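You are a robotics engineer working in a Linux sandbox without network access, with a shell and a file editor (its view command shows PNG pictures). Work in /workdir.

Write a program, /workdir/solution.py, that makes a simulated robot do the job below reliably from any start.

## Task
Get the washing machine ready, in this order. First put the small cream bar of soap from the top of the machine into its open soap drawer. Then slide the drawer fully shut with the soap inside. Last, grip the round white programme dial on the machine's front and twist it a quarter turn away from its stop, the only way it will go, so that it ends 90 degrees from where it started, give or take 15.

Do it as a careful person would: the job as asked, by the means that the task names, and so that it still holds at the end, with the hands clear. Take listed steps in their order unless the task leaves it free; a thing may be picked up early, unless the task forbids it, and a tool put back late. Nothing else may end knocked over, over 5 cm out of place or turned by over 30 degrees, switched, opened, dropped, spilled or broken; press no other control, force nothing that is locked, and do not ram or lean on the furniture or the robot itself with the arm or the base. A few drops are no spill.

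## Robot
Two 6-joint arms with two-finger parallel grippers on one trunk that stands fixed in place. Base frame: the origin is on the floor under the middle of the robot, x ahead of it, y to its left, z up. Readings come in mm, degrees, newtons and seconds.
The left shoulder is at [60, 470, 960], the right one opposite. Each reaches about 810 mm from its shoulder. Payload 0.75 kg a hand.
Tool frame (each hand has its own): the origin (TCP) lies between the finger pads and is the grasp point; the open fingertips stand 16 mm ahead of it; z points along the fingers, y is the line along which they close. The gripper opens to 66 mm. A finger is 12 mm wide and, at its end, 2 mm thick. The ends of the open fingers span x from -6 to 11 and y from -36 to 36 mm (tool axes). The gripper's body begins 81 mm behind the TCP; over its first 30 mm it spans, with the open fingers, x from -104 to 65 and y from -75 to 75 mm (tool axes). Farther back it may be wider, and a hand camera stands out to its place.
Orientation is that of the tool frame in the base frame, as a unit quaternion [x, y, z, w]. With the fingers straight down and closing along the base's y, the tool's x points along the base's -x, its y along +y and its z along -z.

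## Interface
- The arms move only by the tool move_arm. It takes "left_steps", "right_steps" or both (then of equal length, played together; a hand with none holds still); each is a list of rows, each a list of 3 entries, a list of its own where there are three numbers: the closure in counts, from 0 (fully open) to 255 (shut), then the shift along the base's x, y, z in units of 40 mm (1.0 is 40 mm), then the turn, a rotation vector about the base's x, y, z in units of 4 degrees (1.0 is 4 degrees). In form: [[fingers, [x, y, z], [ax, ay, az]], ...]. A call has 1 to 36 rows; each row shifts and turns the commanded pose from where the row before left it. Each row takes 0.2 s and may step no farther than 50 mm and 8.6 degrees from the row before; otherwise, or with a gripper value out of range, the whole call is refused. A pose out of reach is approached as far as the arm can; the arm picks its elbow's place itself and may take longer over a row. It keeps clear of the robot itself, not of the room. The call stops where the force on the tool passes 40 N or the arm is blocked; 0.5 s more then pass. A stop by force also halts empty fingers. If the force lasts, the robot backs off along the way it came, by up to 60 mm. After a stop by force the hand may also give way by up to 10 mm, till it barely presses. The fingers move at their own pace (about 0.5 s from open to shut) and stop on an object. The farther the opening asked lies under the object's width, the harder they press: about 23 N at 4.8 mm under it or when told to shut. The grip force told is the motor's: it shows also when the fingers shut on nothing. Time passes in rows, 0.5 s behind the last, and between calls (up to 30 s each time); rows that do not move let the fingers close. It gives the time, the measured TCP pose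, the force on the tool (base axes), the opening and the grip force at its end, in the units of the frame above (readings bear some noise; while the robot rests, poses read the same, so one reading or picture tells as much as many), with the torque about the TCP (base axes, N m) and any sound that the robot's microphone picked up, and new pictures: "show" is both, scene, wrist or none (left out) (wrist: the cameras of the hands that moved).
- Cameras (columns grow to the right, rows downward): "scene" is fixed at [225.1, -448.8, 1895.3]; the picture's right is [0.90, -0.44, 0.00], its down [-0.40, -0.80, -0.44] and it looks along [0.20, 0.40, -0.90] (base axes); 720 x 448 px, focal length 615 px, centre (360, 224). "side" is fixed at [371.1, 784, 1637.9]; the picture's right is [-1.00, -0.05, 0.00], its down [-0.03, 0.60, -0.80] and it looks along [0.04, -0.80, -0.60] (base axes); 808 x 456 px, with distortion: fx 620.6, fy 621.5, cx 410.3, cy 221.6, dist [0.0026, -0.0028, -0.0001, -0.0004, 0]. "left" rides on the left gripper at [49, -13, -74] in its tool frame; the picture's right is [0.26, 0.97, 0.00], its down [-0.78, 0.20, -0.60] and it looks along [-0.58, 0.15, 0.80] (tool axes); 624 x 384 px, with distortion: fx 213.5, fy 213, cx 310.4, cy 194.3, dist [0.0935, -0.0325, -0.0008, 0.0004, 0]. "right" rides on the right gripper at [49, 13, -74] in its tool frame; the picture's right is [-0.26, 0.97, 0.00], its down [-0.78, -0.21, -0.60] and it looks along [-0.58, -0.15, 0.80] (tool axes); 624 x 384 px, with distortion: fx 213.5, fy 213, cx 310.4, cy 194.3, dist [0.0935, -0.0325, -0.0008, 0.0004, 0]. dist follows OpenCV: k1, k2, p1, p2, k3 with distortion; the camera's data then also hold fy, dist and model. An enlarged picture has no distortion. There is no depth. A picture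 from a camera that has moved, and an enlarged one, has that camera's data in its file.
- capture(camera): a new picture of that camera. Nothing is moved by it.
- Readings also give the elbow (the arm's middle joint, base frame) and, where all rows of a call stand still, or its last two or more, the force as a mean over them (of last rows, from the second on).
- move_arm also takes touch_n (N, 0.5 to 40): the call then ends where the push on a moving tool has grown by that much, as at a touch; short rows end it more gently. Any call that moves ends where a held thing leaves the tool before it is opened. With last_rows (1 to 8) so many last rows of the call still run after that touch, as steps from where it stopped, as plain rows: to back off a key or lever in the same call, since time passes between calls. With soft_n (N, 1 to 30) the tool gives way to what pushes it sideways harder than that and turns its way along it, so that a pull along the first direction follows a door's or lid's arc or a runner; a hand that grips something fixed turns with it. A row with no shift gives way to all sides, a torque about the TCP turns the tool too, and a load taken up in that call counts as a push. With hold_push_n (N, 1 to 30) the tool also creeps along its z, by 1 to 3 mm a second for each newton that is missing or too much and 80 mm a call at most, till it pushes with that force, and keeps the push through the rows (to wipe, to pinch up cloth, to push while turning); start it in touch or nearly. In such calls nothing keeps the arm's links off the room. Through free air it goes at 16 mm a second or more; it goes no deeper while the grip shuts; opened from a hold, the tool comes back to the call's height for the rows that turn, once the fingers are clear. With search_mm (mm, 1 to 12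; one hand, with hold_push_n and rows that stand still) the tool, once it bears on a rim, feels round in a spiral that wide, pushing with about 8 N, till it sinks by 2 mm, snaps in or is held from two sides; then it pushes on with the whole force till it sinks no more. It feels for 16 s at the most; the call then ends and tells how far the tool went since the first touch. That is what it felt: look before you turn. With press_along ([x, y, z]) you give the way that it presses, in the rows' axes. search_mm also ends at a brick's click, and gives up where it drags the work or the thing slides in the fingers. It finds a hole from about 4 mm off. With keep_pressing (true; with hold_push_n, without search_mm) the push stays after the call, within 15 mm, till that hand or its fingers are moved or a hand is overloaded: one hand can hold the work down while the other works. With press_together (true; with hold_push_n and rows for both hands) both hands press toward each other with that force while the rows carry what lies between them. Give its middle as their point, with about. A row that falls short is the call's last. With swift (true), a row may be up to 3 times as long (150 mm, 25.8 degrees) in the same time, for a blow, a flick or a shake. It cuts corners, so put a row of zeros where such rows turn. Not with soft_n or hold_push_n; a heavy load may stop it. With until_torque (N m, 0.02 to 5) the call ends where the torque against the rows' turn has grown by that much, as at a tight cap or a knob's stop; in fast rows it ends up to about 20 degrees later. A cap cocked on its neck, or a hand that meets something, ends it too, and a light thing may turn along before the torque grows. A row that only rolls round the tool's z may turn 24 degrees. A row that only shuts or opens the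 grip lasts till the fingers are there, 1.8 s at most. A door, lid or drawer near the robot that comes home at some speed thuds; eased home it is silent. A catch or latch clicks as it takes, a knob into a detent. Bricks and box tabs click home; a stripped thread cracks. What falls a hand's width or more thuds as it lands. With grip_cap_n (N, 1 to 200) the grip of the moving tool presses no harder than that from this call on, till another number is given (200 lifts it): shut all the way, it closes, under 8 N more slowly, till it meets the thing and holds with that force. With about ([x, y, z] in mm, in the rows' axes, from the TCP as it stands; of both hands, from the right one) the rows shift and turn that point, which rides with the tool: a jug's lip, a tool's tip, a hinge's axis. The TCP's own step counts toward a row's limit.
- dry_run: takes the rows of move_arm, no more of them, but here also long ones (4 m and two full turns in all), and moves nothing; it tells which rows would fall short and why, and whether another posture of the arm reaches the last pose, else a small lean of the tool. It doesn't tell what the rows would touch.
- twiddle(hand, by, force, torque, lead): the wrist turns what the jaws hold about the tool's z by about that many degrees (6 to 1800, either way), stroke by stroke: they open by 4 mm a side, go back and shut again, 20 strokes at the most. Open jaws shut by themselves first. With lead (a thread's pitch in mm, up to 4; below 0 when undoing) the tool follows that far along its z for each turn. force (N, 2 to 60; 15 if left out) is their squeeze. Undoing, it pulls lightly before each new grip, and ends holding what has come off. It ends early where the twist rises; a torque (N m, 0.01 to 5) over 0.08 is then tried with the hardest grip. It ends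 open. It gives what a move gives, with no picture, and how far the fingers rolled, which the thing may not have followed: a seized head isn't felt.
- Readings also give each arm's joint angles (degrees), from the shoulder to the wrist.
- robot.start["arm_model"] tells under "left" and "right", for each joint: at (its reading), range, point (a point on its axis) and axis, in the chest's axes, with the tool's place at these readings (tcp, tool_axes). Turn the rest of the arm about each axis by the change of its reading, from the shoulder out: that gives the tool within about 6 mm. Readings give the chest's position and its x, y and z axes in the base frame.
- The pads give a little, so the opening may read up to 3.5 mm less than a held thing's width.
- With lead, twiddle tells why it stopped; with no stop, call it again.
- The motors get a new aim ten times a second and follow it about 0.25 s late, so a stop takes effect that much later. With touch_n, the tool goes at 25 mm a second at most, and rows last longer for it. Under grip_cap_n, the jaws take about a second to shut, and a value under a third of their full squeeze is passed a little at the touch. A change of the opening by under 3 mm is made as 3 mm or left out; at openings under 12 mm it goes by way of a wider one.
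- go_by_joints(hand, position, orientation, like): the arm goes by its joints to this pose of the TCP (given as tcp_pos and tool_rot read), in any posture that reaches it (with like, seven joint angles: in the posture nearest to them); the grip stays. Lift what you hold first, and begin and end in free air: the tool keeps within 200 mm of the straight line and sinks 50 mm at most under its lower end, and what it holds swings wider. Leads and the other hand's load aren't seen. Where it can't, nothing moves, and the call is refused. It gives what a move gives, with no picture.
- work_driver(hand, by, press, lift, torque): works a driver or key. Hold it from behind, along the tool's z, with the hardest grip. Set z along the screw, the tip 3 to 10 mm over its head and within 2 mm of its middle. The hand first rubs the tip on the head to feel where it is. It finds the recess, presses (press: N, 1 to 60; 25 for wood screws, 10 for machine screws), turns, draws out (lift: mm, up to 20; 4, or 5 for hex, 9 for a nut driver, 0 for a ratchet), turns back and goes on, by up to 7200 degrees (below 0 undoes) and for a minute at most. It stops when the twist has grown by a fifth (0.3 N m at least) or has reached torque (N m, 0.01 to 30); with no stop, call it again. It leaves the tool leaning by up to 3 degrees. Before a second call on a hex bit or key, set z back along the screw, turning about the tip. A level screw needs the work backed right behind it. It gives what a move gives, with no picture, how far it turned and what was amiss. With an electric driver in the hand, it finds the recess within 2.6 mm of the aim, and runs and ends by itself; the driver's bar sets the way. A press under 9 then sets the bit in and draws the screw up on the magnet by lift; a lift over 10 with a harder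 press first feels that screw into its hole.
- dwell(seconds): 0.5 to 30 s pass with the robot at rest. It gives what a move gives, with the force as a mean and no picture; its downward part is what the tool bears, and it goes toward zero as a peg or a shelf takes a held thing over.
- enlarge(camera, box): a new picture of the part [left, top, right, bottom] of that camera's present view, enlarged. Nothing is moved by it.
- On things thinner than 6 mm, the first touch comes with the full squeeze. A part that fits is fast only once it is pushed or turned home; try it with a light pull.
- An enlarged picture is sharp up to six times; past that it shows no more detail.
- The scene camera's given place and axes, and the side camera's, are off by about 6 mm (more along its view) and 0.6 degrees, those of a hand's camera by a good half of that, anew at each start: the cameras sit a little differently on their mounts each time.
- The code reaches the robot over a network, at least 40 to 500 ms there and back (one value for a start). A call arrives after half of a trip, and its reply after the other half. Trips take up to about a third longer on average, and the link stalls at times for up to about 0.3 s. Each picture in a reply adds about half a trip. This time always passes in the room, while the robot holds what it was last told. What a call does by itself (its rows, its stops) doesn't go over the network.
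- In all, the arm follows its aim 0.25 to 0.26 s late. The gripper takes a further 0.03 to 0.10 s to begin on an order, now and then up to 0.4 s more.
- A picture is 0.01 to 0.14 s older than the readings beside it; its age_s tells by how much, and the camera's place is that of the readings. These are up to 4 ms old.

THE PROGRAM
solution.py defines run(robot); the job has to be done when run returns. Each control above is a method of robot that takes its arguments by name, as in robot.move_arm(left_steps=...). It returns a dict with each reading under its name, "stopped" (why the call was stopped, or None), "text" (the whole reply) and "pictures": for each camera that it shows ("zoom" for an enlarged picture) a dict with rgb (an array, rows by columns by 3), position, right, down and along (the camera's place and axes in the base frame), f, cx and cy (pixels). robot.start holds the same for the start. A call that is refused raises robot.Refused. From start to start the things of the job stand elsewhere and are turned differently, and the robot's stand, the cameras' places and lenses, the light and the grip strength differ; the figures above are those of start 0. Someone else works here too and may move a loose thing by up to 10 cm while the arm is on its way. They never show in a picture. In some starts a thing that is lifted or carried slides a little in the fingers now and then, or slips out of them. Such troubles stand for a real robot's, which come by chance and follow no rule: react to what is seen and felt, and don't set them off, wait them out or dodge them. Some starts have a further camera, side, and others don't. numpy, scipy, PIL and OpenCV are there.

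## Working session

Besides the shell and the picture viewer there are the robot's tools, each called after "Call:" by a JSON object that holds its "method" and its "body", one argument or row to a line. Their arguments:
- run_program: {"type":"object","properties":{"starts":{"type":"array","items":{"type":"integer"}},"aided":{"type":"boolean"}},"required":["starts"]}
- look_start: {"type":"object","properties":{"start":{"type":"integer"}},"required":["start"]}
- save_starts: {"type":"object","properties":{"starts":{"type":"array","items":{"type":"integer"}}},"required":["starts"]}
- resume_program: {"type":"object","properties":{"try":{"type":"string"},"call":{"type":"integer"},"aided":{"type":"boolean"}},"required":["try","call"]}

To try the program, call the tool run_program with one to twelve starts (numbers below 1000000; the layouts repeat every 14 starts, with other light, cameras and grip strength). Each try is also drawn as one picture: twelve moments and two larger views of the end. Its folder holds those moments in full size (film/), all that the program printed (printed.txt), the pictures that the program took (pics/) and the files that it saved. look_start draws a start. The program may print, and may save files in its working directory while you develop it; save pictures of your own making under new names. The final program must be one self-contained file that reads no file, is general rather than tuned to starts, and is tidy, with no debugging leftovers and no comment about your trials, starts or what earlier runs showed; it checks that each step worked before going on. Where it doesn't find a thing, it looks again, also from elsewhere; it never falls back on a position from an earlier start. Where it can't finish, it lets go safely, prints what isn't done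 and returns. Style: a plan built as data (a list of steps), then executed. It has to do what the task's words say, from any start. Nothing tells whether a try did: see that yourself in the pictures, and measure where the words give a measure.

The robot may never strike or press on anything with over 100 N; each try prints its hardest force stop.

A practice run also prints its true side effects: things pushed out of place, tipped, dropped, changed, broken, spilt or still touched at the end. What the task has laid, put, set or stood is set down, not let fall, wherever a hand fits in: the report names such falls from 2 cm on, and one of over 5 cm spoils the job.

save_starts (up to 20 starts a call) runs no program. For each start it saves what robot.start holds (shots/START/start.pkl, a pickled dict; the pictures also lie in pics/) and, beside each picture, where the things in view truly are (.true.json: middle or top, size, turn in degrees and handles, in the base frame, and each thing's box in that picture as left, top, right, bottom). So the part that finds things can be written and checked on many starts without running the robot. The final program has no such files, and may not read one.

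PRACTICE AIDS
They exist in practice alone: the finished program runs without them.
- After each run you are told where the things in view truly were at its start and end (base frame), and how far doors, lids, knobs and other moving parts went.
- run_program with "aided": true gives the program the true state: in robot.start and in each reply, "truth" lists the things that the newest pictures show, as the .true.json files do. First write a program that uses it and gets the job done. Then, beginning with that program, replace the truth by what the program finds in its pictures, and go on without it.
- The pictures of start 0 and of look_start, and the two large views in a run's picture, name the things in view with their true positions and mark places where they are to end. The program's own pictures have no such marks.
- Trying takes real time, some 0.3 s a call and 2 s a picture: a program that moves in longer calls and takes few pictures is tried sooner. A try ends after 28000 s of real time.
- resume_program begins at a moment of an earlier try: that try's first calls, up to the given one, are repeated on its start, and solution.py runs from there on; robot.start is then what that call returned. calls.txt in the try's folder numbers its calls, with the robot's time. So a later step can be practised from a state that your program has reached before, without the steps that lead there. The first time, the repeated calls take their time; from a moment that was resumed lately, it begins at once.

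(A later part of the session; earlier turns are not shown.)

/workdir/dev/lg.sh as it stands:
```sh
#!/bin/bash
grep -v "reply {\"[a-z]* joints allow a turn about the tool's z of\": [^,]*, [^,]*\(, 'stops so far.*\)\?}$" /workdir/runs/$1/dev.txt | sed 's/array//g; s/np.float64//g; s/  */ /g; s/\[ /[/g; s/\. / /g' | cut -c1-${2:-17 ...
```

```bash
cd /workdir/dev && ./lg.sh 013_start1 200 | grep -v "^look"; ./lg.sh 013_start9 | grep -v "^ drive\|^look"
```

```text
== find the washing machine
 find_slide ((170.0), (0.7185337911685385))
 obstacles [[159.0, 245.0, 39.0], [381.0, -170.0, 52.0]]
== see what stands on it
 drive [-60 40 1020.] err [-0.5 4.3 -10.1] 0.7 deg q [45 22 70 -1 74 -0.] F [-13 -14 -4.] st 531 t 18.2 
 locate True [7.3 20.7 9.1 1.1 0.4 -1.4] sup 0.65 n 249
 obstacles [[155.0, 246.0, 52.0], [387.0, -186.0, 52.0]]
== take the soap
 drive [-60 -30 1020.] err [-0.8 -0.4 5.4] 0.7 deg q [39 9 88 -7 70 24.] F [14 12 3.] st 474 t 22.4 
 locate True [11.1 17.8 2.1 2.3 -0.3 -1.9] sup 0.88 n 253
 spot (([254.5, -30.6]), (-8.6), ([0.4, -0 , -0.3])) lastfit 0.95 n 69 true (([250., -30., 860.]), -8.0, 0)
 touch fetch pitch 54 skew 12 d 742 rel -32 st 550 room 100
 drive [150.2 -31.4 960.2] err [-0.6 2.9 -8.9] 0.9 deg q [32 33 75 -38 35 50.] F [-16 -10 1.] st 513 t 28.5 
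 spot (([254.3, -29.3]), (-8.5), ([-2.6, 0.7, -1.6])) lastfit 0.96 n 67 true (([250., -30., 860.]), -8.0, 0)
 touch fetch pitch 59 skew 12 d 742 rel -32 st 544 room 102
 drive [182.1 -28.2 897 ] err [-2.2 0.8 0.6] 0.6 deg q [31 40 78 -71 24 82.] F [2 3 5.] st 509 t 32.8 
 spot (([252.8, -29 ]), (-9.8), ([-0.3, 0.3, 1.1])) lastfit 0.89 n 54 true (([250., -30., 860.]), -8.0, 0)
 drive [221.8 -24.8 872.3] err [-0.3 -1.7 -2.2] 0.4 deg q [30 51 64 -67 26 77.] F [-18 -10 5.] st 543 t 36.9 
 grip [-7 -0 31.4] ang 31.0 gap 49.5 25.1
 drive [129.5 -69.5 874.2] err [1.9 3.4 4.9] 0.7 deg q [32 34 96 -98 28 114.] F [16 9 -9.] st 445 t 44.2 
 drive [96.6 -66 935.8] err [2.3 3.5 7.1] 0.8 deg q [35 23 101 -88 30 104.] F [-0 1 -10.] st 425 t 48.4 
== take the soap
 drive [-60 -30 1020.] err [-0.2 -3.3 2.8] 1.2 deg q [41 11 84 -9 76 26.] F [2 2 -7.] st 486 t 52.3 
 locate True [11.1 17.4 1.8 2.3 -0.3 -1.8] sup 0.88 n 259
 spot (([161.6, -74.7]), (-8.4), ([-0.1, -0 , -0.1])) lastfit 0.45 n 67 true (([160., -74., 860.]), -9.0, 0)
 touch take pitch 36 skew 0 d 639 rel -31 st 517 room 127
 drive [87.6 -63.7 972.4] err [-1 1.8 -7 ] 0.7 deg q [34 25 81 -31 51 54.] F [-14 -8 1.] st 498 t 57.8 
 spot (([164.3, -73.5]), (-9.2), ([-2.7, -0 , -2.1])) lastfit 0.97 n 73 true (([160., -74., 860.]), -9.0, 0)
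 touch take pitch 36 skew 0 d 642 rel -32 st 528 room 125
 drive [120.7 -66.5 910.3] err [-1.2 0.2 -0.3] 0.3 deg q [31 34 76 -30 48 53.] F [-16 -9 2.] st 513 t 61.5 
 spot (([163.1, -72.7]), (-9.1), ([1 , 0.1, 0.2])) lastfit 0.96 n 68 true (([160., -74., 860.]), -9.0, 0)
 drive [147.3 -70.2 871.5] err [-0.3 -0.1 -1 ] 0.4 deg q [29 41 71 -31 45 53.] F [-18 -9 2.] st 526 t 65.7 
 spot (([161.6, -71.4]), (-8.3), ([0.2, -0.1, 0.2])) lastfit 0.77 n 58 true (([160., -74., 860.]), -9.0, 0)
 grip [-4.1 0 16.5] ang 54.1 gap 47.1 24.9
 drive [137 -68.3 902.2] err [1.6 0.7 -0.8] 0.5 deg q [30 38 71 -30 48 52.] F [20 10 -6.] st 523 t 72.3 
== put the soap into the drawer
 drive [45 0 912.] err [-0.6 1.3 3.7] 0.2 deg q [35 25 88 -8 39 13.] F [17 13 -3.] st 473 t 74.8 
 drive [45 15 945.] err [1.9 -2.3 -5.8] 1.8 deg q [29 28 78 18 52 140.] F [-13 -6 -0.] st 504 t 81.2 
 hold [-4.8 -0 17.1] sup 0.87 ang 54.2 soap est [49.4 16.5 921.9] true (([51., 14., 926.]), 59.0, 64)
 drive [-75 130 915.] err [0.6 -0.4 0.3] 0.9 deg q [46 26 88 24 42 117.] F [16 15 -3.] st 478 t 85.9 
 hold [-4.4 0.1 16.6] sup 0.94 ang 53.8 soap est [-71.4 134.7 899.4] true (([-70., 134., 903.]), 89.0, 67)
 locate True [10.9 14.8 3.3 2 0.5 -2.5] sup 0.84 n 151
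 drive [-84.7 215.3 892.2] err [-1.8 -1.6 -1.8] 0.3 deg q [54 38 72 18 41 127.] F [-11 -17 1.] st 526 t 91.1 
 hold [-3.7 0.1 17.6] sup 0.63 ang 56.3 soap est [-83.4 220.5 874.1] true (([-82., 222., 876.]), -90.0, 68)
 locate True [9.6 15.2 4.4 2.3 0.5 -2.4] sup 0.85 n 134
 drive [-84.7 215.3 834.2] err [-0.2 -1.6 0.5] 0.7 deg q [55 46 68 12 42 132.] F [-12 -16 2.] st 534 t 96.4 
 hold [-4.4 0 16.4] sup 0.91 ang 54.0 soap est [-82.1 217.5 818.5] true (([-80., 220., 818.]), -90.0, 62)
 locate True [8.9 16.4 4.2 2.3 0.4 -2.3] sup 0.77 n 116
 drive [-84.7 215.6 798.7] err [0.7 2.3 0.7] 0.5 deg q [55 49 67 10 38 134.] F [-7 -12 3.] st 534 t 102.3 
 drive [-84.7 215.6 900 ] err [1.5 3.4 -1.2] 0.4 deg q [54 40 66 13 46 132.] F [4 8 -6.] st 536 t 107.3 
 drive [-84.7 215 900 ] err [-1.5 -0.6 -1 ] 0.3 deg q [54 39 68 14 46 132.] F [14 23 -2.] st 535 t 110.2 
 locate True [9.9 15.9 4.4 2 0.8 -2.4] sup 0.82 n 175
 find_slide ((170.0), (0.5416974435757063))
 drawer True 170.0 true 170.0 (([-78., 224., 751.]), -87.0, 0)
 cream 1957
== shut the drawer
 drive [-199 140 886.] err [-2.3 0.8 1.9] 1.2 deg q [66 31 79 -5 68 54.] F [8 19 -4.] st 504 t 116.5 
 locate True [8.7 18.9 3.2 2.2 0.5 -2.2] sup 0.75 n 277
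 drive [-199 140 851.] err [1 -1.9 0.8] 0.4 deg q [65 34 82 -6 63 56.] F [0 3 6.] st 496 t 121.5 
 drive [-199 140 806.] err [-1 0.8 0.2] 0.3 deg q [66 38 84 -6 57 57.] F [2 3 5.] st 490 t 123.8 
 drive [-40 140 806.] err [-3.3 2.7 -3.7] 1.0 deg q [63 46 92 -95 43 126.] F [-9 -11 7.] st 462 t 129.4 
 reply {'heard': 'click'}
 press 8.0 tcp [466.2 -27.5 799.8] F [-12.3 -10.3 7.4] t 134.3
 drive [-44 142.2 883 ] err [4.8 -2.9 -9.1] 1.0 deg q [63 37 92 -85 43 113.] F [8 12 -9.] st 460 t 136.9 
 drive [-70 60 930.] err [5.4 -1.9 2.1] 0.7 deg q [49 18 94 -12 45 24.] F [10 13 -3.] st 450 t 142.8 
 locate True [7.7 23 4.9 1.6 -0.4 -2.9] sup 0.77 n 107
 find_slide ((0.0), (0.44771297369091234))
 drawer True 0.0 true -0.0 (([92., 224., 751.]), -87.0, 0)
== turn the dial a quarter turn
 drive [-69.8 -0 808.5] err [-1.2 -0.8 2.9] 1.9 deg q [57 31 122 -104 44 -34.] F [2 2 4.] st 347 t 150.8 
 locate True [2.9 15.6 -3.2 1.8 1.1 -2.4] sup 0.75 n 131
 drive [-52.2 -0 776.3] err [-4 5.5 0.8] 2.0 deg q [59 47 116 -120 66 -16.] F [-2 -6 8.] st 371 t 153.7 
 drive [-52.2 -0 776.3] err [1.7 -3.2 -0.1] 0.3 deg q [58 48 116 -118 67 -17.] F [-5 -7 8.] st 371 t 155.1 
 locate True [6.3 11.5 -6.2 2.7 0.8 -1.2] sup 0.62 n 105
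 dial -0.619606780214383 true 0.0
 drive [-38.2 -0 776.3] err [0.2 0.4 -2.1] 0.6 deg q [58 48 113 -116 65 -21.] F [-5 -7 4.] st 383 t 157.9 
 drive [-20.2 -0 776.3] err [-0.3 1.6 -0.9] 0.4 deg q [56 49 110 -118 64 -22.] F [-6 -7 9.] st 392 t 159.7 
 reply {'heard': 'click, click'}
 drive [-20.2 1.8 776 ] err [-2.7 -0.1 -1.8] 2.0 deg q [49 56 116 -150 84 84.] F [-7 -7 11.] st 373 t 169.3 ['heard: click, click']
 drive [-55.1 3.9 774.9] err [-1.4 0.2 3.5] 2.4 deg q [53 56 121 -149 88 87.] F [6 5 -16.] st 353 t 173.2 
 drive [-52.2 -0 776.3] err [-1.7 1.6 -2.6] 2.1 deg q [61 48 113 -111 66 -21.] F [-2 -5 -9.] st 376 t 177.8 
 locate True [6.7 12.5 -6.5 2.3 1.5 -2 ] sup 0.68 n 104
 dial 92.71700356541044 true 90.4
== take the hand away
 drive [-110 -30 960.] err [0.6 -3.4 -6.9] 4.3 deg q [53 1 115 -35 47 -119.] F [8 12 -0.] st 366 t 183.4 
PRINT The soap is in the drawer, the drawer is shut and the dial is turned.
== find the washing machine
 find_slide ((170.0), (0.5362340845317773))
 obstacles [[160.0, 106.0, 39.0], [438.0, -199.0, 52.0]]
== see what stands on it
 locate True [8 -0.4 4 4.6 1.1 -2.4] sup 0.91 n 283
 obstacles [[162.0, 107.0, 39.0], [368.0, -185.0, 52.0]]
== take the soap
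 locate True [3 -1.1 0.5 5 -0.3 -2.2] sup 0.85 n 262
 spot (([121 , -1.8]), (52.3), ([0.7, 0 , -0.2])) lastfit 0.98 n 82 true (([117., -3., 860.]), 53.0, 0)
 touch take pitch 42 skew 0 d 668 rel 26 st 547 room 16
 spot (([106 , 9.6]), (54.7), ([4.9, 0.3, -0.8])) lastfit 0.98 n 70 true (([117., -3., 860.]), 53.0, 0)
 touch take pitch 39 skew 0 d 660 rel 26 st 550 room 10
 spot None lastfit 0.10 n 69 true (([52., 60., 860.]), 64.0, 0)
PRINT take the soap: the soap is no longer seen where it lay
== FAILED take the soap
== back off
== take the soap
 locate True [2.9 -1 0.4 5 -0.4 -2.2] sup 0.85 n 266
 spot (([52.1, 61.6]), (63.7), ([0.4, 0 , -0.1])) lastfit 0.51 n 44 true (([52., 60., 860.]), 64.0, 0)
 touch take pitch 36 skew 0 d 641 rel 29 st 543 room 27
 spot (([41.9, 68.2]), (65.3), ([4.5, 0.8, -0.5])) lastfit 0.97 n 74 true (([52., 60., 860.]), 64.0, 0)
 touch take pitch 36 skew 0 d 636 rel 30 st 541 room 36
 spot (([40.2, 67.4]), (65.6), ([1.5, -0.4, 0.4])) lastfit 0.94 n 69 true (([52., 60., 860.]), 64.0, 0)
 spot (([39.2, 66.7]), (66.4), ([0.2, -0.2, 0.1])) lastfit 0.81 n 59 true (([52., 60., 860.]), 64.0, 0)
 grip [-2.9 0 17 ] ang 54.0 gap 47.3 20.7
== put the soap into the drawer
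 hold [-2.3 0.4 18.5] sup 0.92 ang 52.5 soap est [49.6 20.2 926.4] true (([58., 17., 927.]), 58.0, 66)
 hold [-2 0.5 18 ] sup 0.93 ang 52.4 soap est [-73 139 897.9] true (([-64., 137., 899.]), 88.0, 69)
 locate True [12.4 -3.4 8.9 4.7 1.1 -4 ] sup 0.88 n 164
 hold [-1.4 0.6 18.8] sup 0.67 ang 54.1 soap est [-81.3 224.1 878 ] true (([-83., 225., 878.]), -89.0, 69)
 locate True [10.7 -2.3 10.4 4.8 1.5 -3.6] sup 0.84 n 144
 hold [-4.2 0.7 22.6] sup 0.92 ang 51.8 soap est [-80.2 222.1 813.6] true (([-81., 223., 811.]), -90.0, 65)
 locate True [10.5 -1.1 9.1 4.8 1.4 -3.6] sup 0.75 n 125
 locate True [10.2 -1.8 10 5 1.7 -3.4] sup 0.87 n 168
 find_slide ((170.0), (0.6348621291447628))
 drawer True 170.0 true 170.0 (([-78., 224., 751.]), -90.0, 0)
 cream 1984
== shut the drawer
 locate True [4.6 0.9 3.7 4.3 2.5 -3.2] sup 0.74 n 271
 reply {'heard': 'click'}
 press 8.0 tcp [515.5 -26.1 799.3] F [-24.6 -21.1 11.3] t 128.0
 locate True [8 -2.5 4.4 4.8 1.6 -3 ] sup 0.81 n 108
 find_slide ((1.0), (0.6112833025001111))
 drawer True 1.0 true -0.0 (([92., 224., 751.]), -90.0, 0)
== turn the dial a quarter turn
 locate True [4 -12.8 -7.9 3.3 2.9 -4.3] sup 0.74 n 122
 locate True [6.6 -19.8 -7.8 3.5 2.9 -4 ] sup 0.64 n 132
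 dial -0.09086329514190084 true 0.0
 reply {'heard': 'click, click'}
 locate True [6.3 -19.1 -7.4 3.7 2.8 -3.8] sup 0.66 n 127
 dial 93.1199387560743 true 90.5
== take the hand away
PRINT The soap is in the drawer, the drawer is shut and the dial is turned.
```

View /workdir/runs/013_start1/film.png

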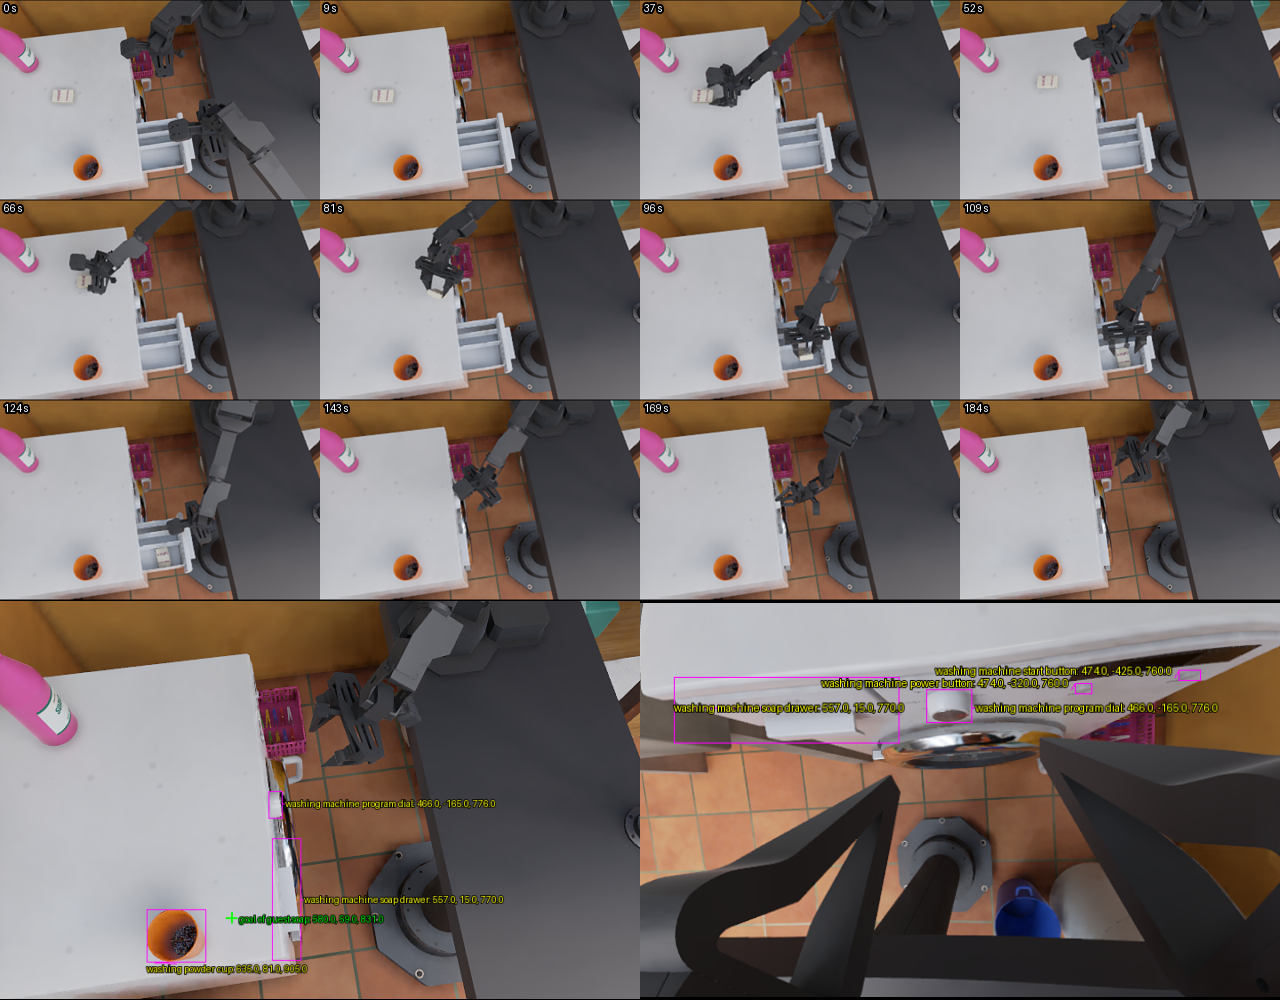

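Call:
{"method": "run_program", "body": {
  "starts": [2,4,7,10,11,12,13,15],
  "aided": true
}}

```text
start 2: the program ran to its end; ended at 164 s after 65 calls; force stops 1, the hardest at 40 N; side effects: none; picture: runs/014_start2/film.png
truly, at the start (base frame, mm): guest soap middle [661.0, -287.0, 860.0], turned 44.0 degrees; washing machine soap drawer middle [487.0, -35.0, 770.0], slid to 170.0 (shut 0.0, open 200.0); washing machine program dial middle [566.0, -215.0, 776.0], turned to 0.0 degrees (shut 0.0, open 315.0); washing machine power button middle [574.0, -370.0, 760.0], slid to -0.0 (shut 0.0, open 2.0)
truly, at the end (base frame, mm): guest soap middle [668.0, 7.0, 751.0], turned 1.0 degrees; washing machine soap drawer middle [657.0, -35.0, 770.0], slid to -0.0 (shut 0.0, open 200.0); washing machine program dial middle [566.0, -215.0, 776.0], turned to 90.1 degrees (shut 0.0, open 315.0); washing machine power button middle [574.0, -370.0, 760.0], slid to -0.0 (shut 0.0, open 2.0); washing machine start button middle [574.0, -475.0, 760.0], slid to -0.0 (shut 0.0, open 2.0); washing powder cup middle [735.0, 5.0, 905.0], turned -90.0 degrees
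truly, parts that move: washing machine soap drawer slides from 0 (shut) to 200 (open) mm: 170 at the start, -0 to 170 on the way, -0 at the end; washing machine program dial turns from 0 (shut) to 315 (open) degrees: 0 at the start, 0 to 91.4 on the way, 90.1 at the end; washing machine power button slides from 0 (shut) to 2 (open) mm: -0 at the start, -0 to -0 on the way, -0 at the end; washing machine start button slides from 0 (shut) to 2 (open) mm: -0 at the start, -0 to -0 on the way, -0 at the end; washing machine door turns from 0 (shut) to 130 (open) degrees: 0 at the start, 0 to 0 on the way, 0 at the end
The soap is in the drawer, the drawer is shut and the dial is turned.

start 4: the program ran to its end; ended at 144 s after 65 calls; force stops 0; side effects: none; picture: runs/014_start4/film.png
truly, at the start (base frame, mm): guest soap middle [590.0, -266.0, 860.0], turned 169.0 degrees; washing machine soap drawer middle [387.0, 16.0, 770.0], slid to 170.0 (shut 0.0, open 200.0); washing machine program dial middle [466.0, -165.0, 776.0], turned to 0.0 degrees (shut 0.0, open 315.0); washing powder cup middle [525.0, 10.0, 905.0], turned -90.0 degrees
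truly, at the end (base frame, mm): guest soap middle [570.0, 59.0, 751.0], turned -3.0 degrees; washing machine soap drawer middle [557.0, 16.0, 770.0], slid to -0.0 (shut 0.0, open 200.0); washing machine program dial middle [466.0, -165.0, 776.0], turned to 89.3 degrees (shut 0.0, open 315.0); washing machine power button middle [474.0, -320.0, 760.0], slid to -0.0 (shut 0.0, open 2.0); washing powder cup middle [525.0, 10.0, 905.0], turned -90.0 degrees; washing machine start button middle [474.0, -425.0, 760.0], slid to -0.0 (shut 0.0, open 2.0)
truly, parts that move: washing machine soap drawer slides from 0 (shut) to 200 (open) mm: 170 at the start, -0 to 170 on the way, -0 at the end; washing machine program dial turns from 0 (shut) to 315 (open) degrees: 0 at the start, 0 to 94.6 on the way, 89.3 at the end; washing machine power button slides from 0 (shut) to 2 (open) mm: -0 at the start, -0 to -0 on the way, -0 at the end; washing machine start button slides from 0 (shut) to 2 (open) mm: -0 at the start, -0 to -0 on the way, -0 at the end; washing machine door turns from 0 (shut) to 130 (open) degrees: 0 at the start, 0 to 0 on the way, 0 at the end
The soap is in the drawer, the drawer is shut and the dial is turned.

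start 7: the program ran to its end; ended at 157 s after 71 calls; force stops 0; side effects: none; picture: runs/014_start7/film.png
truly, at the start (base frame, mm): guest soap middle [705.0, -247.0, 860.0], turned -81.0 degrees; washing machine soap drawer middle [437.0, 15.0, 770.0], slid to 170.0 (shut 0.0, open 200.0); washing machine program dial middle [516.0, -165.0, 776.0], turned to 0.0 degrees (shut 0.0, open 315.0); washing machine power button middle [524.0, -320.0, 760.0], slid to -0.0 (shut 0.0, open 2.0); washing machine start button middle [524.0, -425.0, 760.0], slid to -0.0 (shut 0.0, open 2.0); washing powder cup middle [685.0, 78.0, 905.0], turned -90.0 degrees
truly, at the end (base frame, mm): guest soap middle [614.0, 58.0, 751.0], turned -176.0 degrees; washing machine soap drawer middle [607.0, 15.0, 770.0], slid to -0.0 (shut 0.0, open 200.0); washing machine program dial middle [516.0, -165.0, 776.0], turned to 89.3 degrees (shut 0.0, open 315.0); washing machine power button middle [524.0, -320.0, 760.0], slid to -0.0 (shut 0.0, open 2.0); washing machine start button middle [524.0, -425.0, 760.0], slid to -0.0 (shut 0.0, open 2.0); washing powder cup middle [685.0, 78.0, 905.0], turned -90.0 degrees
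truly, parts that move: washing machine soap drawer slides from 0 (shut) to 200 (open) mm: 170 at the start, -0 to 170 on the way, -0 at the end; washing machine program dial turns from 0 (shut) to 315 (open) degrees: 0 at the start, 0 to 90.3 on the way, 89.3 at the end; washing machine power button slides from 0 (shut) to 2 (open) mm: -0 at the start, -0 to -0 on the way, -0 at the end; washing machine start button slides from 0 (shut) to 2 (open) mm: -0 at the start, -0 to -0 on the way, -0 at the end; washing machine door turns from 0 (shut) to 130 (open) degrees: 0 at the start, 0 to 0 on the way, 0 at the end
take the soap: the soap is no longer seen where it lay
The soap is in the drawer, the drawer is shut and the dial is turned.

start 10: the program ran to its end; ended at 137 s after 61 calls; force stops 0; side effects: none; picture: runs/014_start10/film.png
truly, at the start (base frame, mm): guest soap middle [612.0, -296.0, 860.0], turned 39.0 degrees; washing machine soap drawer middle [437.0, 16.0, 770.0], slid to 170.0 (shut 0.0, open 200.0); washing machine program dial middle [516.0, -165.0, 776.0], turned to 0.0 degrees (shut 0.0, open 315.0); washing powder cup middle [556.0, 10.0, 905.0], turned -90.0 degrees
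truly, at the end (base frame, mm): guest soap middle [620.0, 60.0, 751.0], turned 0.0 degrees; washing machine soap drawer middle [607.0, 16.0, 770.0], slid to -0.0 (shut 0.0, open 200.0); washing machine program dial middle [516.0, -165.0, 776.0], turned to 90.2 degrees (shut 0.0, open 315.0); washing machine power button middle [524.0, -320.0, 760.0], slid to -0.0 (shut 0.0, open 2.0); washing powder cup middle [556.0, 10.0, 905.0], turned -90.0 degrees; washing machine start button middle [524.0, -425.0, 760.0], slid to -0.0 (shut 0.0, open 2.0)
truly, parts that move: washing machine soap drawer slides from 0 (shut) to 200 (open) mm: 170 at the start, -0 to 170 on the way, -0 at the end; washing machine program dial turns from 0 (shut) to 315 (open) degrees: 0 at the start, 0 to 90.2 on the way, 90.2 at the end; washing machine power button slides from 0 (shut) to 2 (open) mm: -0 at the start, -0 to -0 on the way, -0 at the end; washing machine start button slides from 0 (shut) to 2 (open) mm: -0 at the start, -0 to -0 on the way, -0 at the end; washing machine door turns from 0 (shut) to 130 (open) degrees: 0 at the start, 0 to 0 on the way, 0 at the end
The soap is in the drawer, the drawer is shut and the dial is turned.

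start 11: the program ran to its end; ended at 156 s after 64 calls; force stops 0; side effects: none; picture: runs/014_start11/film.png
truly, at the start (base frame, mm): guest soap middle [609.0, -338.0, 860.0], turned 165.0 degrees; washing machine soap drawer middle [387.0, -35.0, 770.0], slid to 170.0 (shut 0.0, open 200.0); washing machine program dial middle [466.0, -215.0, 776.0], turned to 0.0 degrees (shut 0.0, open 315.0); washing machine power button middle [474.0, -370.0, 760.0], slid to -0.0 (shut 0.0, open 2.0); washing powder cup middle [635.0, -122.0, 905.0], turned -90.0 degrees; washing machine start button middle [474.0, -475.0, 760.0], slid to -0.0 (shut 0.0, open 2.0)
truly, at the end (base frame, mm): guest soap middle [566.0, 8.0, 751.0], turned 2.0 degrees; washing machine soap drawer middle [557.0, -35.0, 770.0], slid to -0.0 (shut 0.0, open 200.0); washing machine program dial middle [466.0, -215.0, 776.0], turned to 89.6 degrees (shut 0.0, open 315.0); washing machine power button middle [474.0, -370.0, 760.0], slid to -0.0 (shut 0.0, open 2.0); washing machine start button middle [474.0, -475.0, 760.0], slid to -0.0 (shut 0.0, open 2.0); washing powder cup middle [635.0, -122.0, 905.0], turned -90.0 degrees
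truly, parts that move: washing machine soap drawer slides from 0 (shut) to 200 (open) mm: 170 at the start, -0 to 172.5 on the way, -0 at the end; washing machine program dial turns from 0 (shut) to 315 (open) degrees: 0 at the start, 0 to 92.4 on the way, 89.6 at the end; washing machine power button slides from 0 (shut) to 2 (open) mm: -0 at the start, -0 to -0 on the way, -0 at the end; washing machine start button slides from 0 (shut) to 2 (open) mm: -0 at the start, -0 to -0 on the way, -0 at the end; washing machine door turns from 0 (shut) to 130 (open) degrees: 0 at the start, 0 to 0 on the way, 0 at the end
The soap is in the drawer, the drawer is shut and the dial is turned.

start 12: the program ran to its end; ended at 208 s after 93 calls; force stops 0; side effects: none; picture: runs/014_start12/film.png
truly, at the start (base frame, mm): guest soap middle [619.0, -231.0, 860.0], turned 90.0 degrees; washing machine soap drawer middle [437.0, -34.0, 770.0], slid to 170.0 (shut 0.0, open 200.0); washing machine program dial middle [516.0, -215.0, 776.0], turned to 0.0 degrees (shut 0.0, open 315.0); washing powder cup middle [685.0, -7.0, 905.0], turned -90.0 degrees; washing machine power button middle [524.0, -370.0, 760.0], slid to -0.0 (shut 0.0, open 2.0); washing machine start button middle [524.0, -475.0, 760.0], slid to -0.0 (shut 0.0, open 2.0)
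truly, at the end (base frame, mm): guest soap middle [619.0, 9.0, 751.0], turned 1.0 degrees; washing machine soap drawer middle [607.0, -34.0, 770.0], slid to -0.0 (shut 0.0, open 200.0); washing machine program dial middle [516.0, -215.0, 776.0], turned to 90.6 degrees (shut 0.0, open 315.0); washing machine power button middle [524.0, -370.0, 760.0], slid to -0.0 (shut 0.0, open 2.0); washing machine start button middle [524.0, -475.0, 760.0], slid to -0.0 (shut 0.0, open 2.0); washing powder cup middle [685.0, -7.0, 905.0], turned -90.0 degrees
truly, parts that move: washing machine soap drawer slides from 0 (shut) to 200 (open) mm: 170 at the start, -0 to 171.4 on the way, -0 at the end; washing machine program dial turns from 0 (shut) to 315 (open) degrees: 0 at the start, 0 to 90.9 on the way, 90.6 at the end; washing machine power button slides from 0 (shut) to 2 (open) mm: -0 at the start, -0 to -0 on the way, -0 at the end; washing machine start button slides from 0 (shut) to 2 (open) mm: -0 at the start, -0 to -0 on the way, -0 at the end; washing machine door turns from 0 (shut) to 130 (open) degrees: 0 at the start, 0 to 0 on the way, 0 at the end
put the soap into the drawer: the soap slipped out of the fingers
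take the soap: the soap is no longer seen where it lay
The soap is in the drawer, the drawer is shut and the dial is turned.

start 13: the program ran to its end; ended at 155 s after 62 calls; force stops 0; side effects: none; picture: runs/014_start13/film.png
truly, at the start (base frame, mm): guest soap middle [614.0, -126.0, 860.0], turned 158.0 degrees; washing machine soap drawer middle [437.0, 16.0, 770.0], slid to 170.0 (shut 0.0, open 200.0); washing machine program dial middle [516.0, -165.0, 776.0], turned to 0.0 degrees (shut 0.0, open 315.0); washing powder cup middle [584.0, 10.0, 905.0], turned -90.0 degrees; washing machine power button middle [524.0, -320.0, 760.0], slid to -0.0 (shut 0.0, open 2.0); washing machine start button middle [524.0, -425.0, 760.0], slid to -0.0 (shut 0.0, open 2.0)
truly, at the end (base frame, mm): guest soap middle [615.0, 59.0, 751.0], turned 0.0 degrees; washing machine soap drawer middle [607.0, 16.0, 770.0], slid to -0.0 (shut 0.0, open 200.0); washing machine program dial middle [516.0, -165.0, 776.0], turned to 90.2 degrees (shut 0.0, open 315.0); washing machine power button middle [524.0, -320.0, 760.0], slid to -0.0 (shut 0.0, open 2.0); washing powder cup middle [584.0, 10.0, 905.0], turned -90.0 degrees; washing machine start button middle [524.0, -425.0, 760.0], slid to -0.0 (shut 0.0, open 2.0)
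truly, parts that move: washing machine soap drawer slides from 0 (shut) to 200 (open) mm: 170 at the start, -0 to 170 on the way, -0 at the end; washing machine program dial turns from 0 (shut) to 315 (open) degrees: 0 at the start, 0 to 91.2 on the way, 90.2 at the end; washing machine power button slides from 0 (shut) to 2 (open) mm: -0 at the start, -0 to -0 on the way, -0 at the end; washing machine start button slides from 0 (shut) to 2 (open) mm: -0 at the start, -0 to -0 on the way, -0 at the end; washing machine door turns from 0 (shut) to 130 (open) degrees: 0 at the start, 0 to 0 on the way, 0 at the end
The soap is in the drawer, the drawer is shut and the dial is turned.

start 15: the program ran to its end; ended at 207 s after 81 calls; force stops 0; side effects: none; picture: runs/014_start15/film.png
truly, at the start (base frame, mm): guest soap middle [726.0, -195.0, 860.0], turned 82.0 degrees; washing machine soap drawer middle [387.0, 16.0, 770.0], slid to 170.0 (shut 0.0, open 200.0); washing machine program dial middle [466.0, -165.0, 776.0], turned to 0.0 degrees (shut 0.0, open 315.0); washing powder cup middle [635.0, 81.0, 905.0], turned -90.0 degrees; washing machine power button middle [474.0, -320.0, 760.0], slid to -0.0 (shut 0.0, open 2.0)
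truly, at the end (base frame, mm): guest soap middle [566.0, 60.0, 751.0], turned 0.0 degrees; washing machine soap drawer middle [557.0, 16.0, 770.0], slid to -0.0 (shut 0.0, open 200.0); washing machine program dial middle [466.0, -165.0, 776.0], turned to 89.5 degrees (shut 0.0, open 315.0); washing machine power button middle [474.0, -320.0, 760.0], slid to -0.0 (shut 0.0, open 2.0); washing machine start button middle [474.0, -425.0, 760.0], slid to -0.0 (shut 0.0, open 2.0); washing powder cup middle [635.0, 81.0, 905.0], turned -90.0 degrees
truly, parts that move: washing machine soap drawer slides from 0 (shut) to 200 (open) mm: 170 at the start, -0 to 170 on the way, -0 at the end; washing machine program dial turns from 0 (shut) to 315 (open) degrees: 0 at the start, 0 to 89.5 on the way, 89.5 at the end; washing machine power button slides from 0 (shut) to 2 (open) mm: -0 at the start, -0 to -0 on the way, -0 at the end; washing machine start button slides from 0 (shut) to 2 (open) mm: -0 at the start, -0 to -0 on the way, -0 at the end; washing machine door turns from 0 (shut) to 130 (open) degrees: 0 at the start, 0 to 0 on the way, 0 at the end
take the soap: the soap is no longer seen where it lay
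The soap is in the drawer, the drawer is shut and the dial is turned.
```

```bash
cd /workdir/dev && ./lg.sh 014_start12 200 | grep -v "^look" | head -75; echo ------; ./lg.sh 014_start2 260 | grep -v "^look" | grep -i -B3 -A3 "stop\|force"
```

```text
== find the washing machine
 find_slide ((170.0), (0.45465540530055093))
 obstacles [[161.0, 209.0, 39.0]]
== see what stands on it
 drive [-60 40 1020.] err [-6.9 6.4 -9 ] 1.0 deg q [36 20 73 2 74 -10.] F [-15 -12 -4.] st 522 t 16.1 
 locate True [2.3 -0 2.1 2.1 -0.6 3.1] sup 0.87 n 297
 obstacles [[160.0, 209.0, 52.0], [370.0, -177.0, 52.0]]
== take the soap
 drive [-60 -30 1020.] err [1.7 -2.3 2.9] 0.8 deg q [31 12 83 -6 73 20.] F [15 10 3.] st 493 t 20.0 
 locate True [-2.2 -0.8 0.2 1.8 -1.3 3.2] sup 0.85 n 260
 spot (([95.1, -16.1]), (-0.6), ([0 , 0 , -0.1])) lastfit 0.41 n 78 true (([93., -16., 860.]), 0.0, 0)
 touch take pitch 36 skew 0 d 612 rel -23 st 509 room 146
 drive [20.4 -15.4 972.4] err [-1.5 -2 -4.8] 0.9 deg q [33 22 84 -28 50 50.] F [4 2 7.] st 487 t 25.3 
 spot (([93.6, -12.2]), (0.1), ([-2.7, -0.9, -0.4])) lastfit 0.98 n 74 true (([93., -16., 860.]), 0.0, 0)
 touch take pitch 36 skew 0 d 612 rel -23 st 509 room 144
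 drive [49.4 -12.3 910.3] err [2.3 -1.2 0.2] 0.3 deg q [31 30 82 -29 43 51.] F [-16 -9 2.] st 493 t 28.7 
 spot (([91.8, -12.6]), (0.6), ([1.5, -0.5, 0.1])) lastfit 0.96 n 69 true (([93., -16., 860.]), 0.0, 0)
 drive [75.8 -12.8 871.5] err [-3.9 2.1 -2.6] 0.7 deg q [30 37 78 -30 39 51.] F [-17 -9 2.] st 506 t 32.7 
 drive [75.8 -12.8 871.5] err [-0.5 -0.4 -1.8] 0.2 deg q [30 37 78 -30 39 51.] F [-13 -6 -1.] st 506 t 34.0 
 spot (([90.1, -13.1]), (0.0), ([-0.1, 0 , 0.3])) lastfit 0.77 n 59 true (([93., -16., 860.]), 0.0, 0)
 grip [-4.8 -0 16.5] ang 54.3 gap 47.1 31.8
 drive [64.9 -12.4 901.8] err [1.4 -1 0.1] 0.1 deg q [30 33 79 -27 42 49.] F [19 11 -5.] st 502 t 39.6 
== put the soap into the drawer
 reply {'stopped in row 8 (right hand)': 'the held thing left the tool; the commanded pose is now the measured one'}
 drive [45 0 912.] err [1.1 -1.8 2.4] 0.8 deg q [27 28 84 -4 37 8.] F [-1 -1 0.] st 490 t 42.6 stopped in row 8 (right hand): the held thing left the tool; the commanded pose is now the 
PRINT put the soap into the drawer: the soap slipped out of the fingers
== FAILED put the soap into the drawer
== back off
 drive [26.4 -10.8 983.1] err [1.7 0.9 -4 ] 0.5 deg q [27 21 82 -4 46 7.] F [-1 -1 -9.] st 490 t 46.8 
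== take the soap
 drive [-84.7 215 900 ] err [-0.2 -0.8 -1 ] 2.5 deg q [47 38 68 16 49 130.] F [-16 -16 -2.] st 526 t 53.3 
 locate True [2.5 -0.5 5.9 1.9 -1.3 2.1] sup 0.83 n 179
 find_slide ((170.0), (0.6183369693005772))
 drawer True 170.0 true 170.0 (([45., -5., 860.]), 22.0, 0)
 cream 0
 drive [-84.7 165 900 ] err [-1.4 -1.8 0.7] 0.9 deg q [43 30 83 20 42 121.] F [16 15 -2.] st 492 t 56.1 
 locate True [11.6 -0.4 5.1 1.6 -1.4 1.7] sup 0.71 n 172
 find_slide ((162.0), (0.5687271521612354))
 drawer True 162.0 true 170.0 (([45., -5., 860.]), 22.0, 0)
 cream 0
 drive [-60 -30 1020.] err [-3.2 8 -2.3] 4.3 deg q [31 11 86 -2 70 16.] F [13 9 1.] st 486 t 62.3 
 locate True [2 -0.3 2.1 1.8 -0.5 3 ] sup 0.89 n 299
 spot (([47.1, -4.6]), (21.7), ([0.7, 0 , -0.2])) lastfit 0.91 n 81 true (([45., -5., 860.]), 22.0, 0)
 touch take pitch 36 skew 0 d 573 rel -4 st 449 room 150
 drive [-22.4 -32.2 972.4] err [-1.2 0.4 2.1] 0.6 deg q [29 9 103 -13 34 19.] F [15 8 1.] st 422 t 67.5 
 spot (([47 , 1.5]), (22.7), ([-1.9, -0.3, -2 ])) lastfit 0.98 n 74 true (([45., -5., 860.]), 22.0, 0)
 touch take pitch 36 skew 0 d 576 rel -4 st 457 room 144
 drive [6.3 -15.6 910.3] err [-0.6 -0.8 -5.1] 0.3 deg q [28 20 99 -11 29 17.] F [-13 -7 1.] st 438 t 71.0 
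 drive [6.3 -15.6 910.3] err [-0.2 0.2 -1.5] 0.6 deg q [29 20 98 -12 30 18.] F [4 1 -6.] st 438 t 72.3 
 spot None lastfit 0.10 n 77 true (([74., -50., 860.]), 22.0, 0)
PRINT take the soap: the soap is no longer seen where it lay
== FAILED take the soap
== back off
 drive [-15.2 -23.6 977.5] err [-2.3 2.2 0.5] 0.8 deg q [29 11 98 -8 39 14.] F [0 -1 -9.] st 441 t 77.4 
== take the soap
 drive [-60 -30 1020.] err [0.7 -1.2 1.6] 0.3 deg q [30 14 80 -5 76 19.] F [-16 -10 -7.] st 499 t 79.7 
 locate True [-2.6 -0.5 0.3 1.9 -1.4 3.2] sup 0.86 n 270
 spot (([76.1, -49.6]), (21.9), ([0.9, 0 , -0.2])) lastfit 0.41 n 87 true (([74., -50., 860.]), 22.0, 0)
 touch take pitch 36 skew 0 d 582 rel 1 st 463 room 184
 drive [6.7 -77.5 972.4] err [0.5 1 -0.3] 0.5 deg q [21 12 99 -4 36 5.] F [17 8 1.] st 436 t 84.8 
 spot (([71 , -42.7]), (23.6), ([-0.6, -0.5, -1.9])) lastfit 0.98 n 73 true (([74., -50., 860.]), 22.0, 0)
 touch take pitch 36 skew 0 d 580 rel 2 st 466 room 178
 drive [30.4 -60.3 910.3] err [-3.7 -3.3 -2.2] 0.3 deg q [21 21 98 -1 29 2.] F [-15 -5 1.] st 447 t 88.3 
 drive [30.4 -60.3 910.3] err [-1.1 -0 -0.7] 0.5 deg q [21 22 96 -1 31 1.] F [-16 -7 -1.] st 447 t 89.7 
 spot (([68.6, -44.1]), (23.8), ([1 , -0.4, 0.1])) lastfit 0.93 n 68 true (([74., -50., 860.]), 22.0, 0)
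 drive [54 -50.5 871.5] err [-0 2.2 0.5] 0.7 deg q [21 29 92 0 26 0.] F [-14 -5 1.] st 463 t 93.4 
 spot (([67.2, -44.8]), (23.4), ([0.4, -0.1, 0.3])) lastfit 0.79 n 58 true (([74., -50., 860.]), 22.0, 0)
 grip [-3 -0 17.5] ang 53.9 gap 47.1 32.7
 drive [43.8 -52.7 903.5] err [-4.4 -1.5 -4.8] 1.0 deg q [21 24 94 0 30 -0.] F [18 7 -6.] st 457 t 98.8 
== put the soap into the drawer
 drive [45 0 912.] err [1.9 0.3 -1.2] 0.7 deg q [27 30 81 -4 40 8.] F [-17 -11 -3.] st 495 t 100.3 
 drive [45 15 945.] err [2.6 -1.1 -0.2] 2.8 deg q [22 34 66 20 60 139.] F [-21 -7 -4.] st 526 t 106.5 
 hold [-3.2 0.1 18.9] sup 0.83 ang 54.1 soap est [51 19.5 927 ] true (([57., 17., 930.]), 58.0, 64)
 drive [-75 130 915.] err [-2.3 -5 0.3] 1.5 deg q [37 26 88 28 43 113.] F [18 12 -3.] st 479 t 110.8 
 hold [-3 0.3 18.6] sup 0.96 ang 53.9 soap est [-74 132.4 898.3] true (([-67., 131., 902.]), 86.0, 68)
------
 drive [-198 140 851.] err [-1.4 -0.2 -0.8] 0.4 deg q [55 35 80 -7 60 44.] F [1 3 5.] st 502 t 93.0 
 drive [-198 140 806.] err [1 0.8 0 ] 0.3 deg q [55 39 81 -8 55 45.] F [2 3 5.] st 496 t 95.1 
 drive [-40 140 806.] err [-4.3 0.4 -5.5] 0.7 deg q [51 49 88 -110 35 132.] F [-10 -10 6.] st 477 t 101.2 
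 reply {'heard': 'click', 'stopped in row 17 (right hand)': 'the force on the tool passed its limit at 40 N (the readings are from after the stop); the commanded pose is now the measured one'}
 press 8.0 tcp [547.3 -62 802.9] F [6.4 6.2 -1.1] t 105.4
 drive [-56.7 143.1 883.2] err [1.3 -2 -3.8] 0.7 deg q [52 38 91 -98 35 118.] F [9 11 -10.] st 465 t 108.1 
 drive [-70 60 930.] err [3.8 -1.5 4.1] 0.7 deg q [37 24 85 -5 44 6.] F [1 2 -8.] st 482 t 114.8 
```

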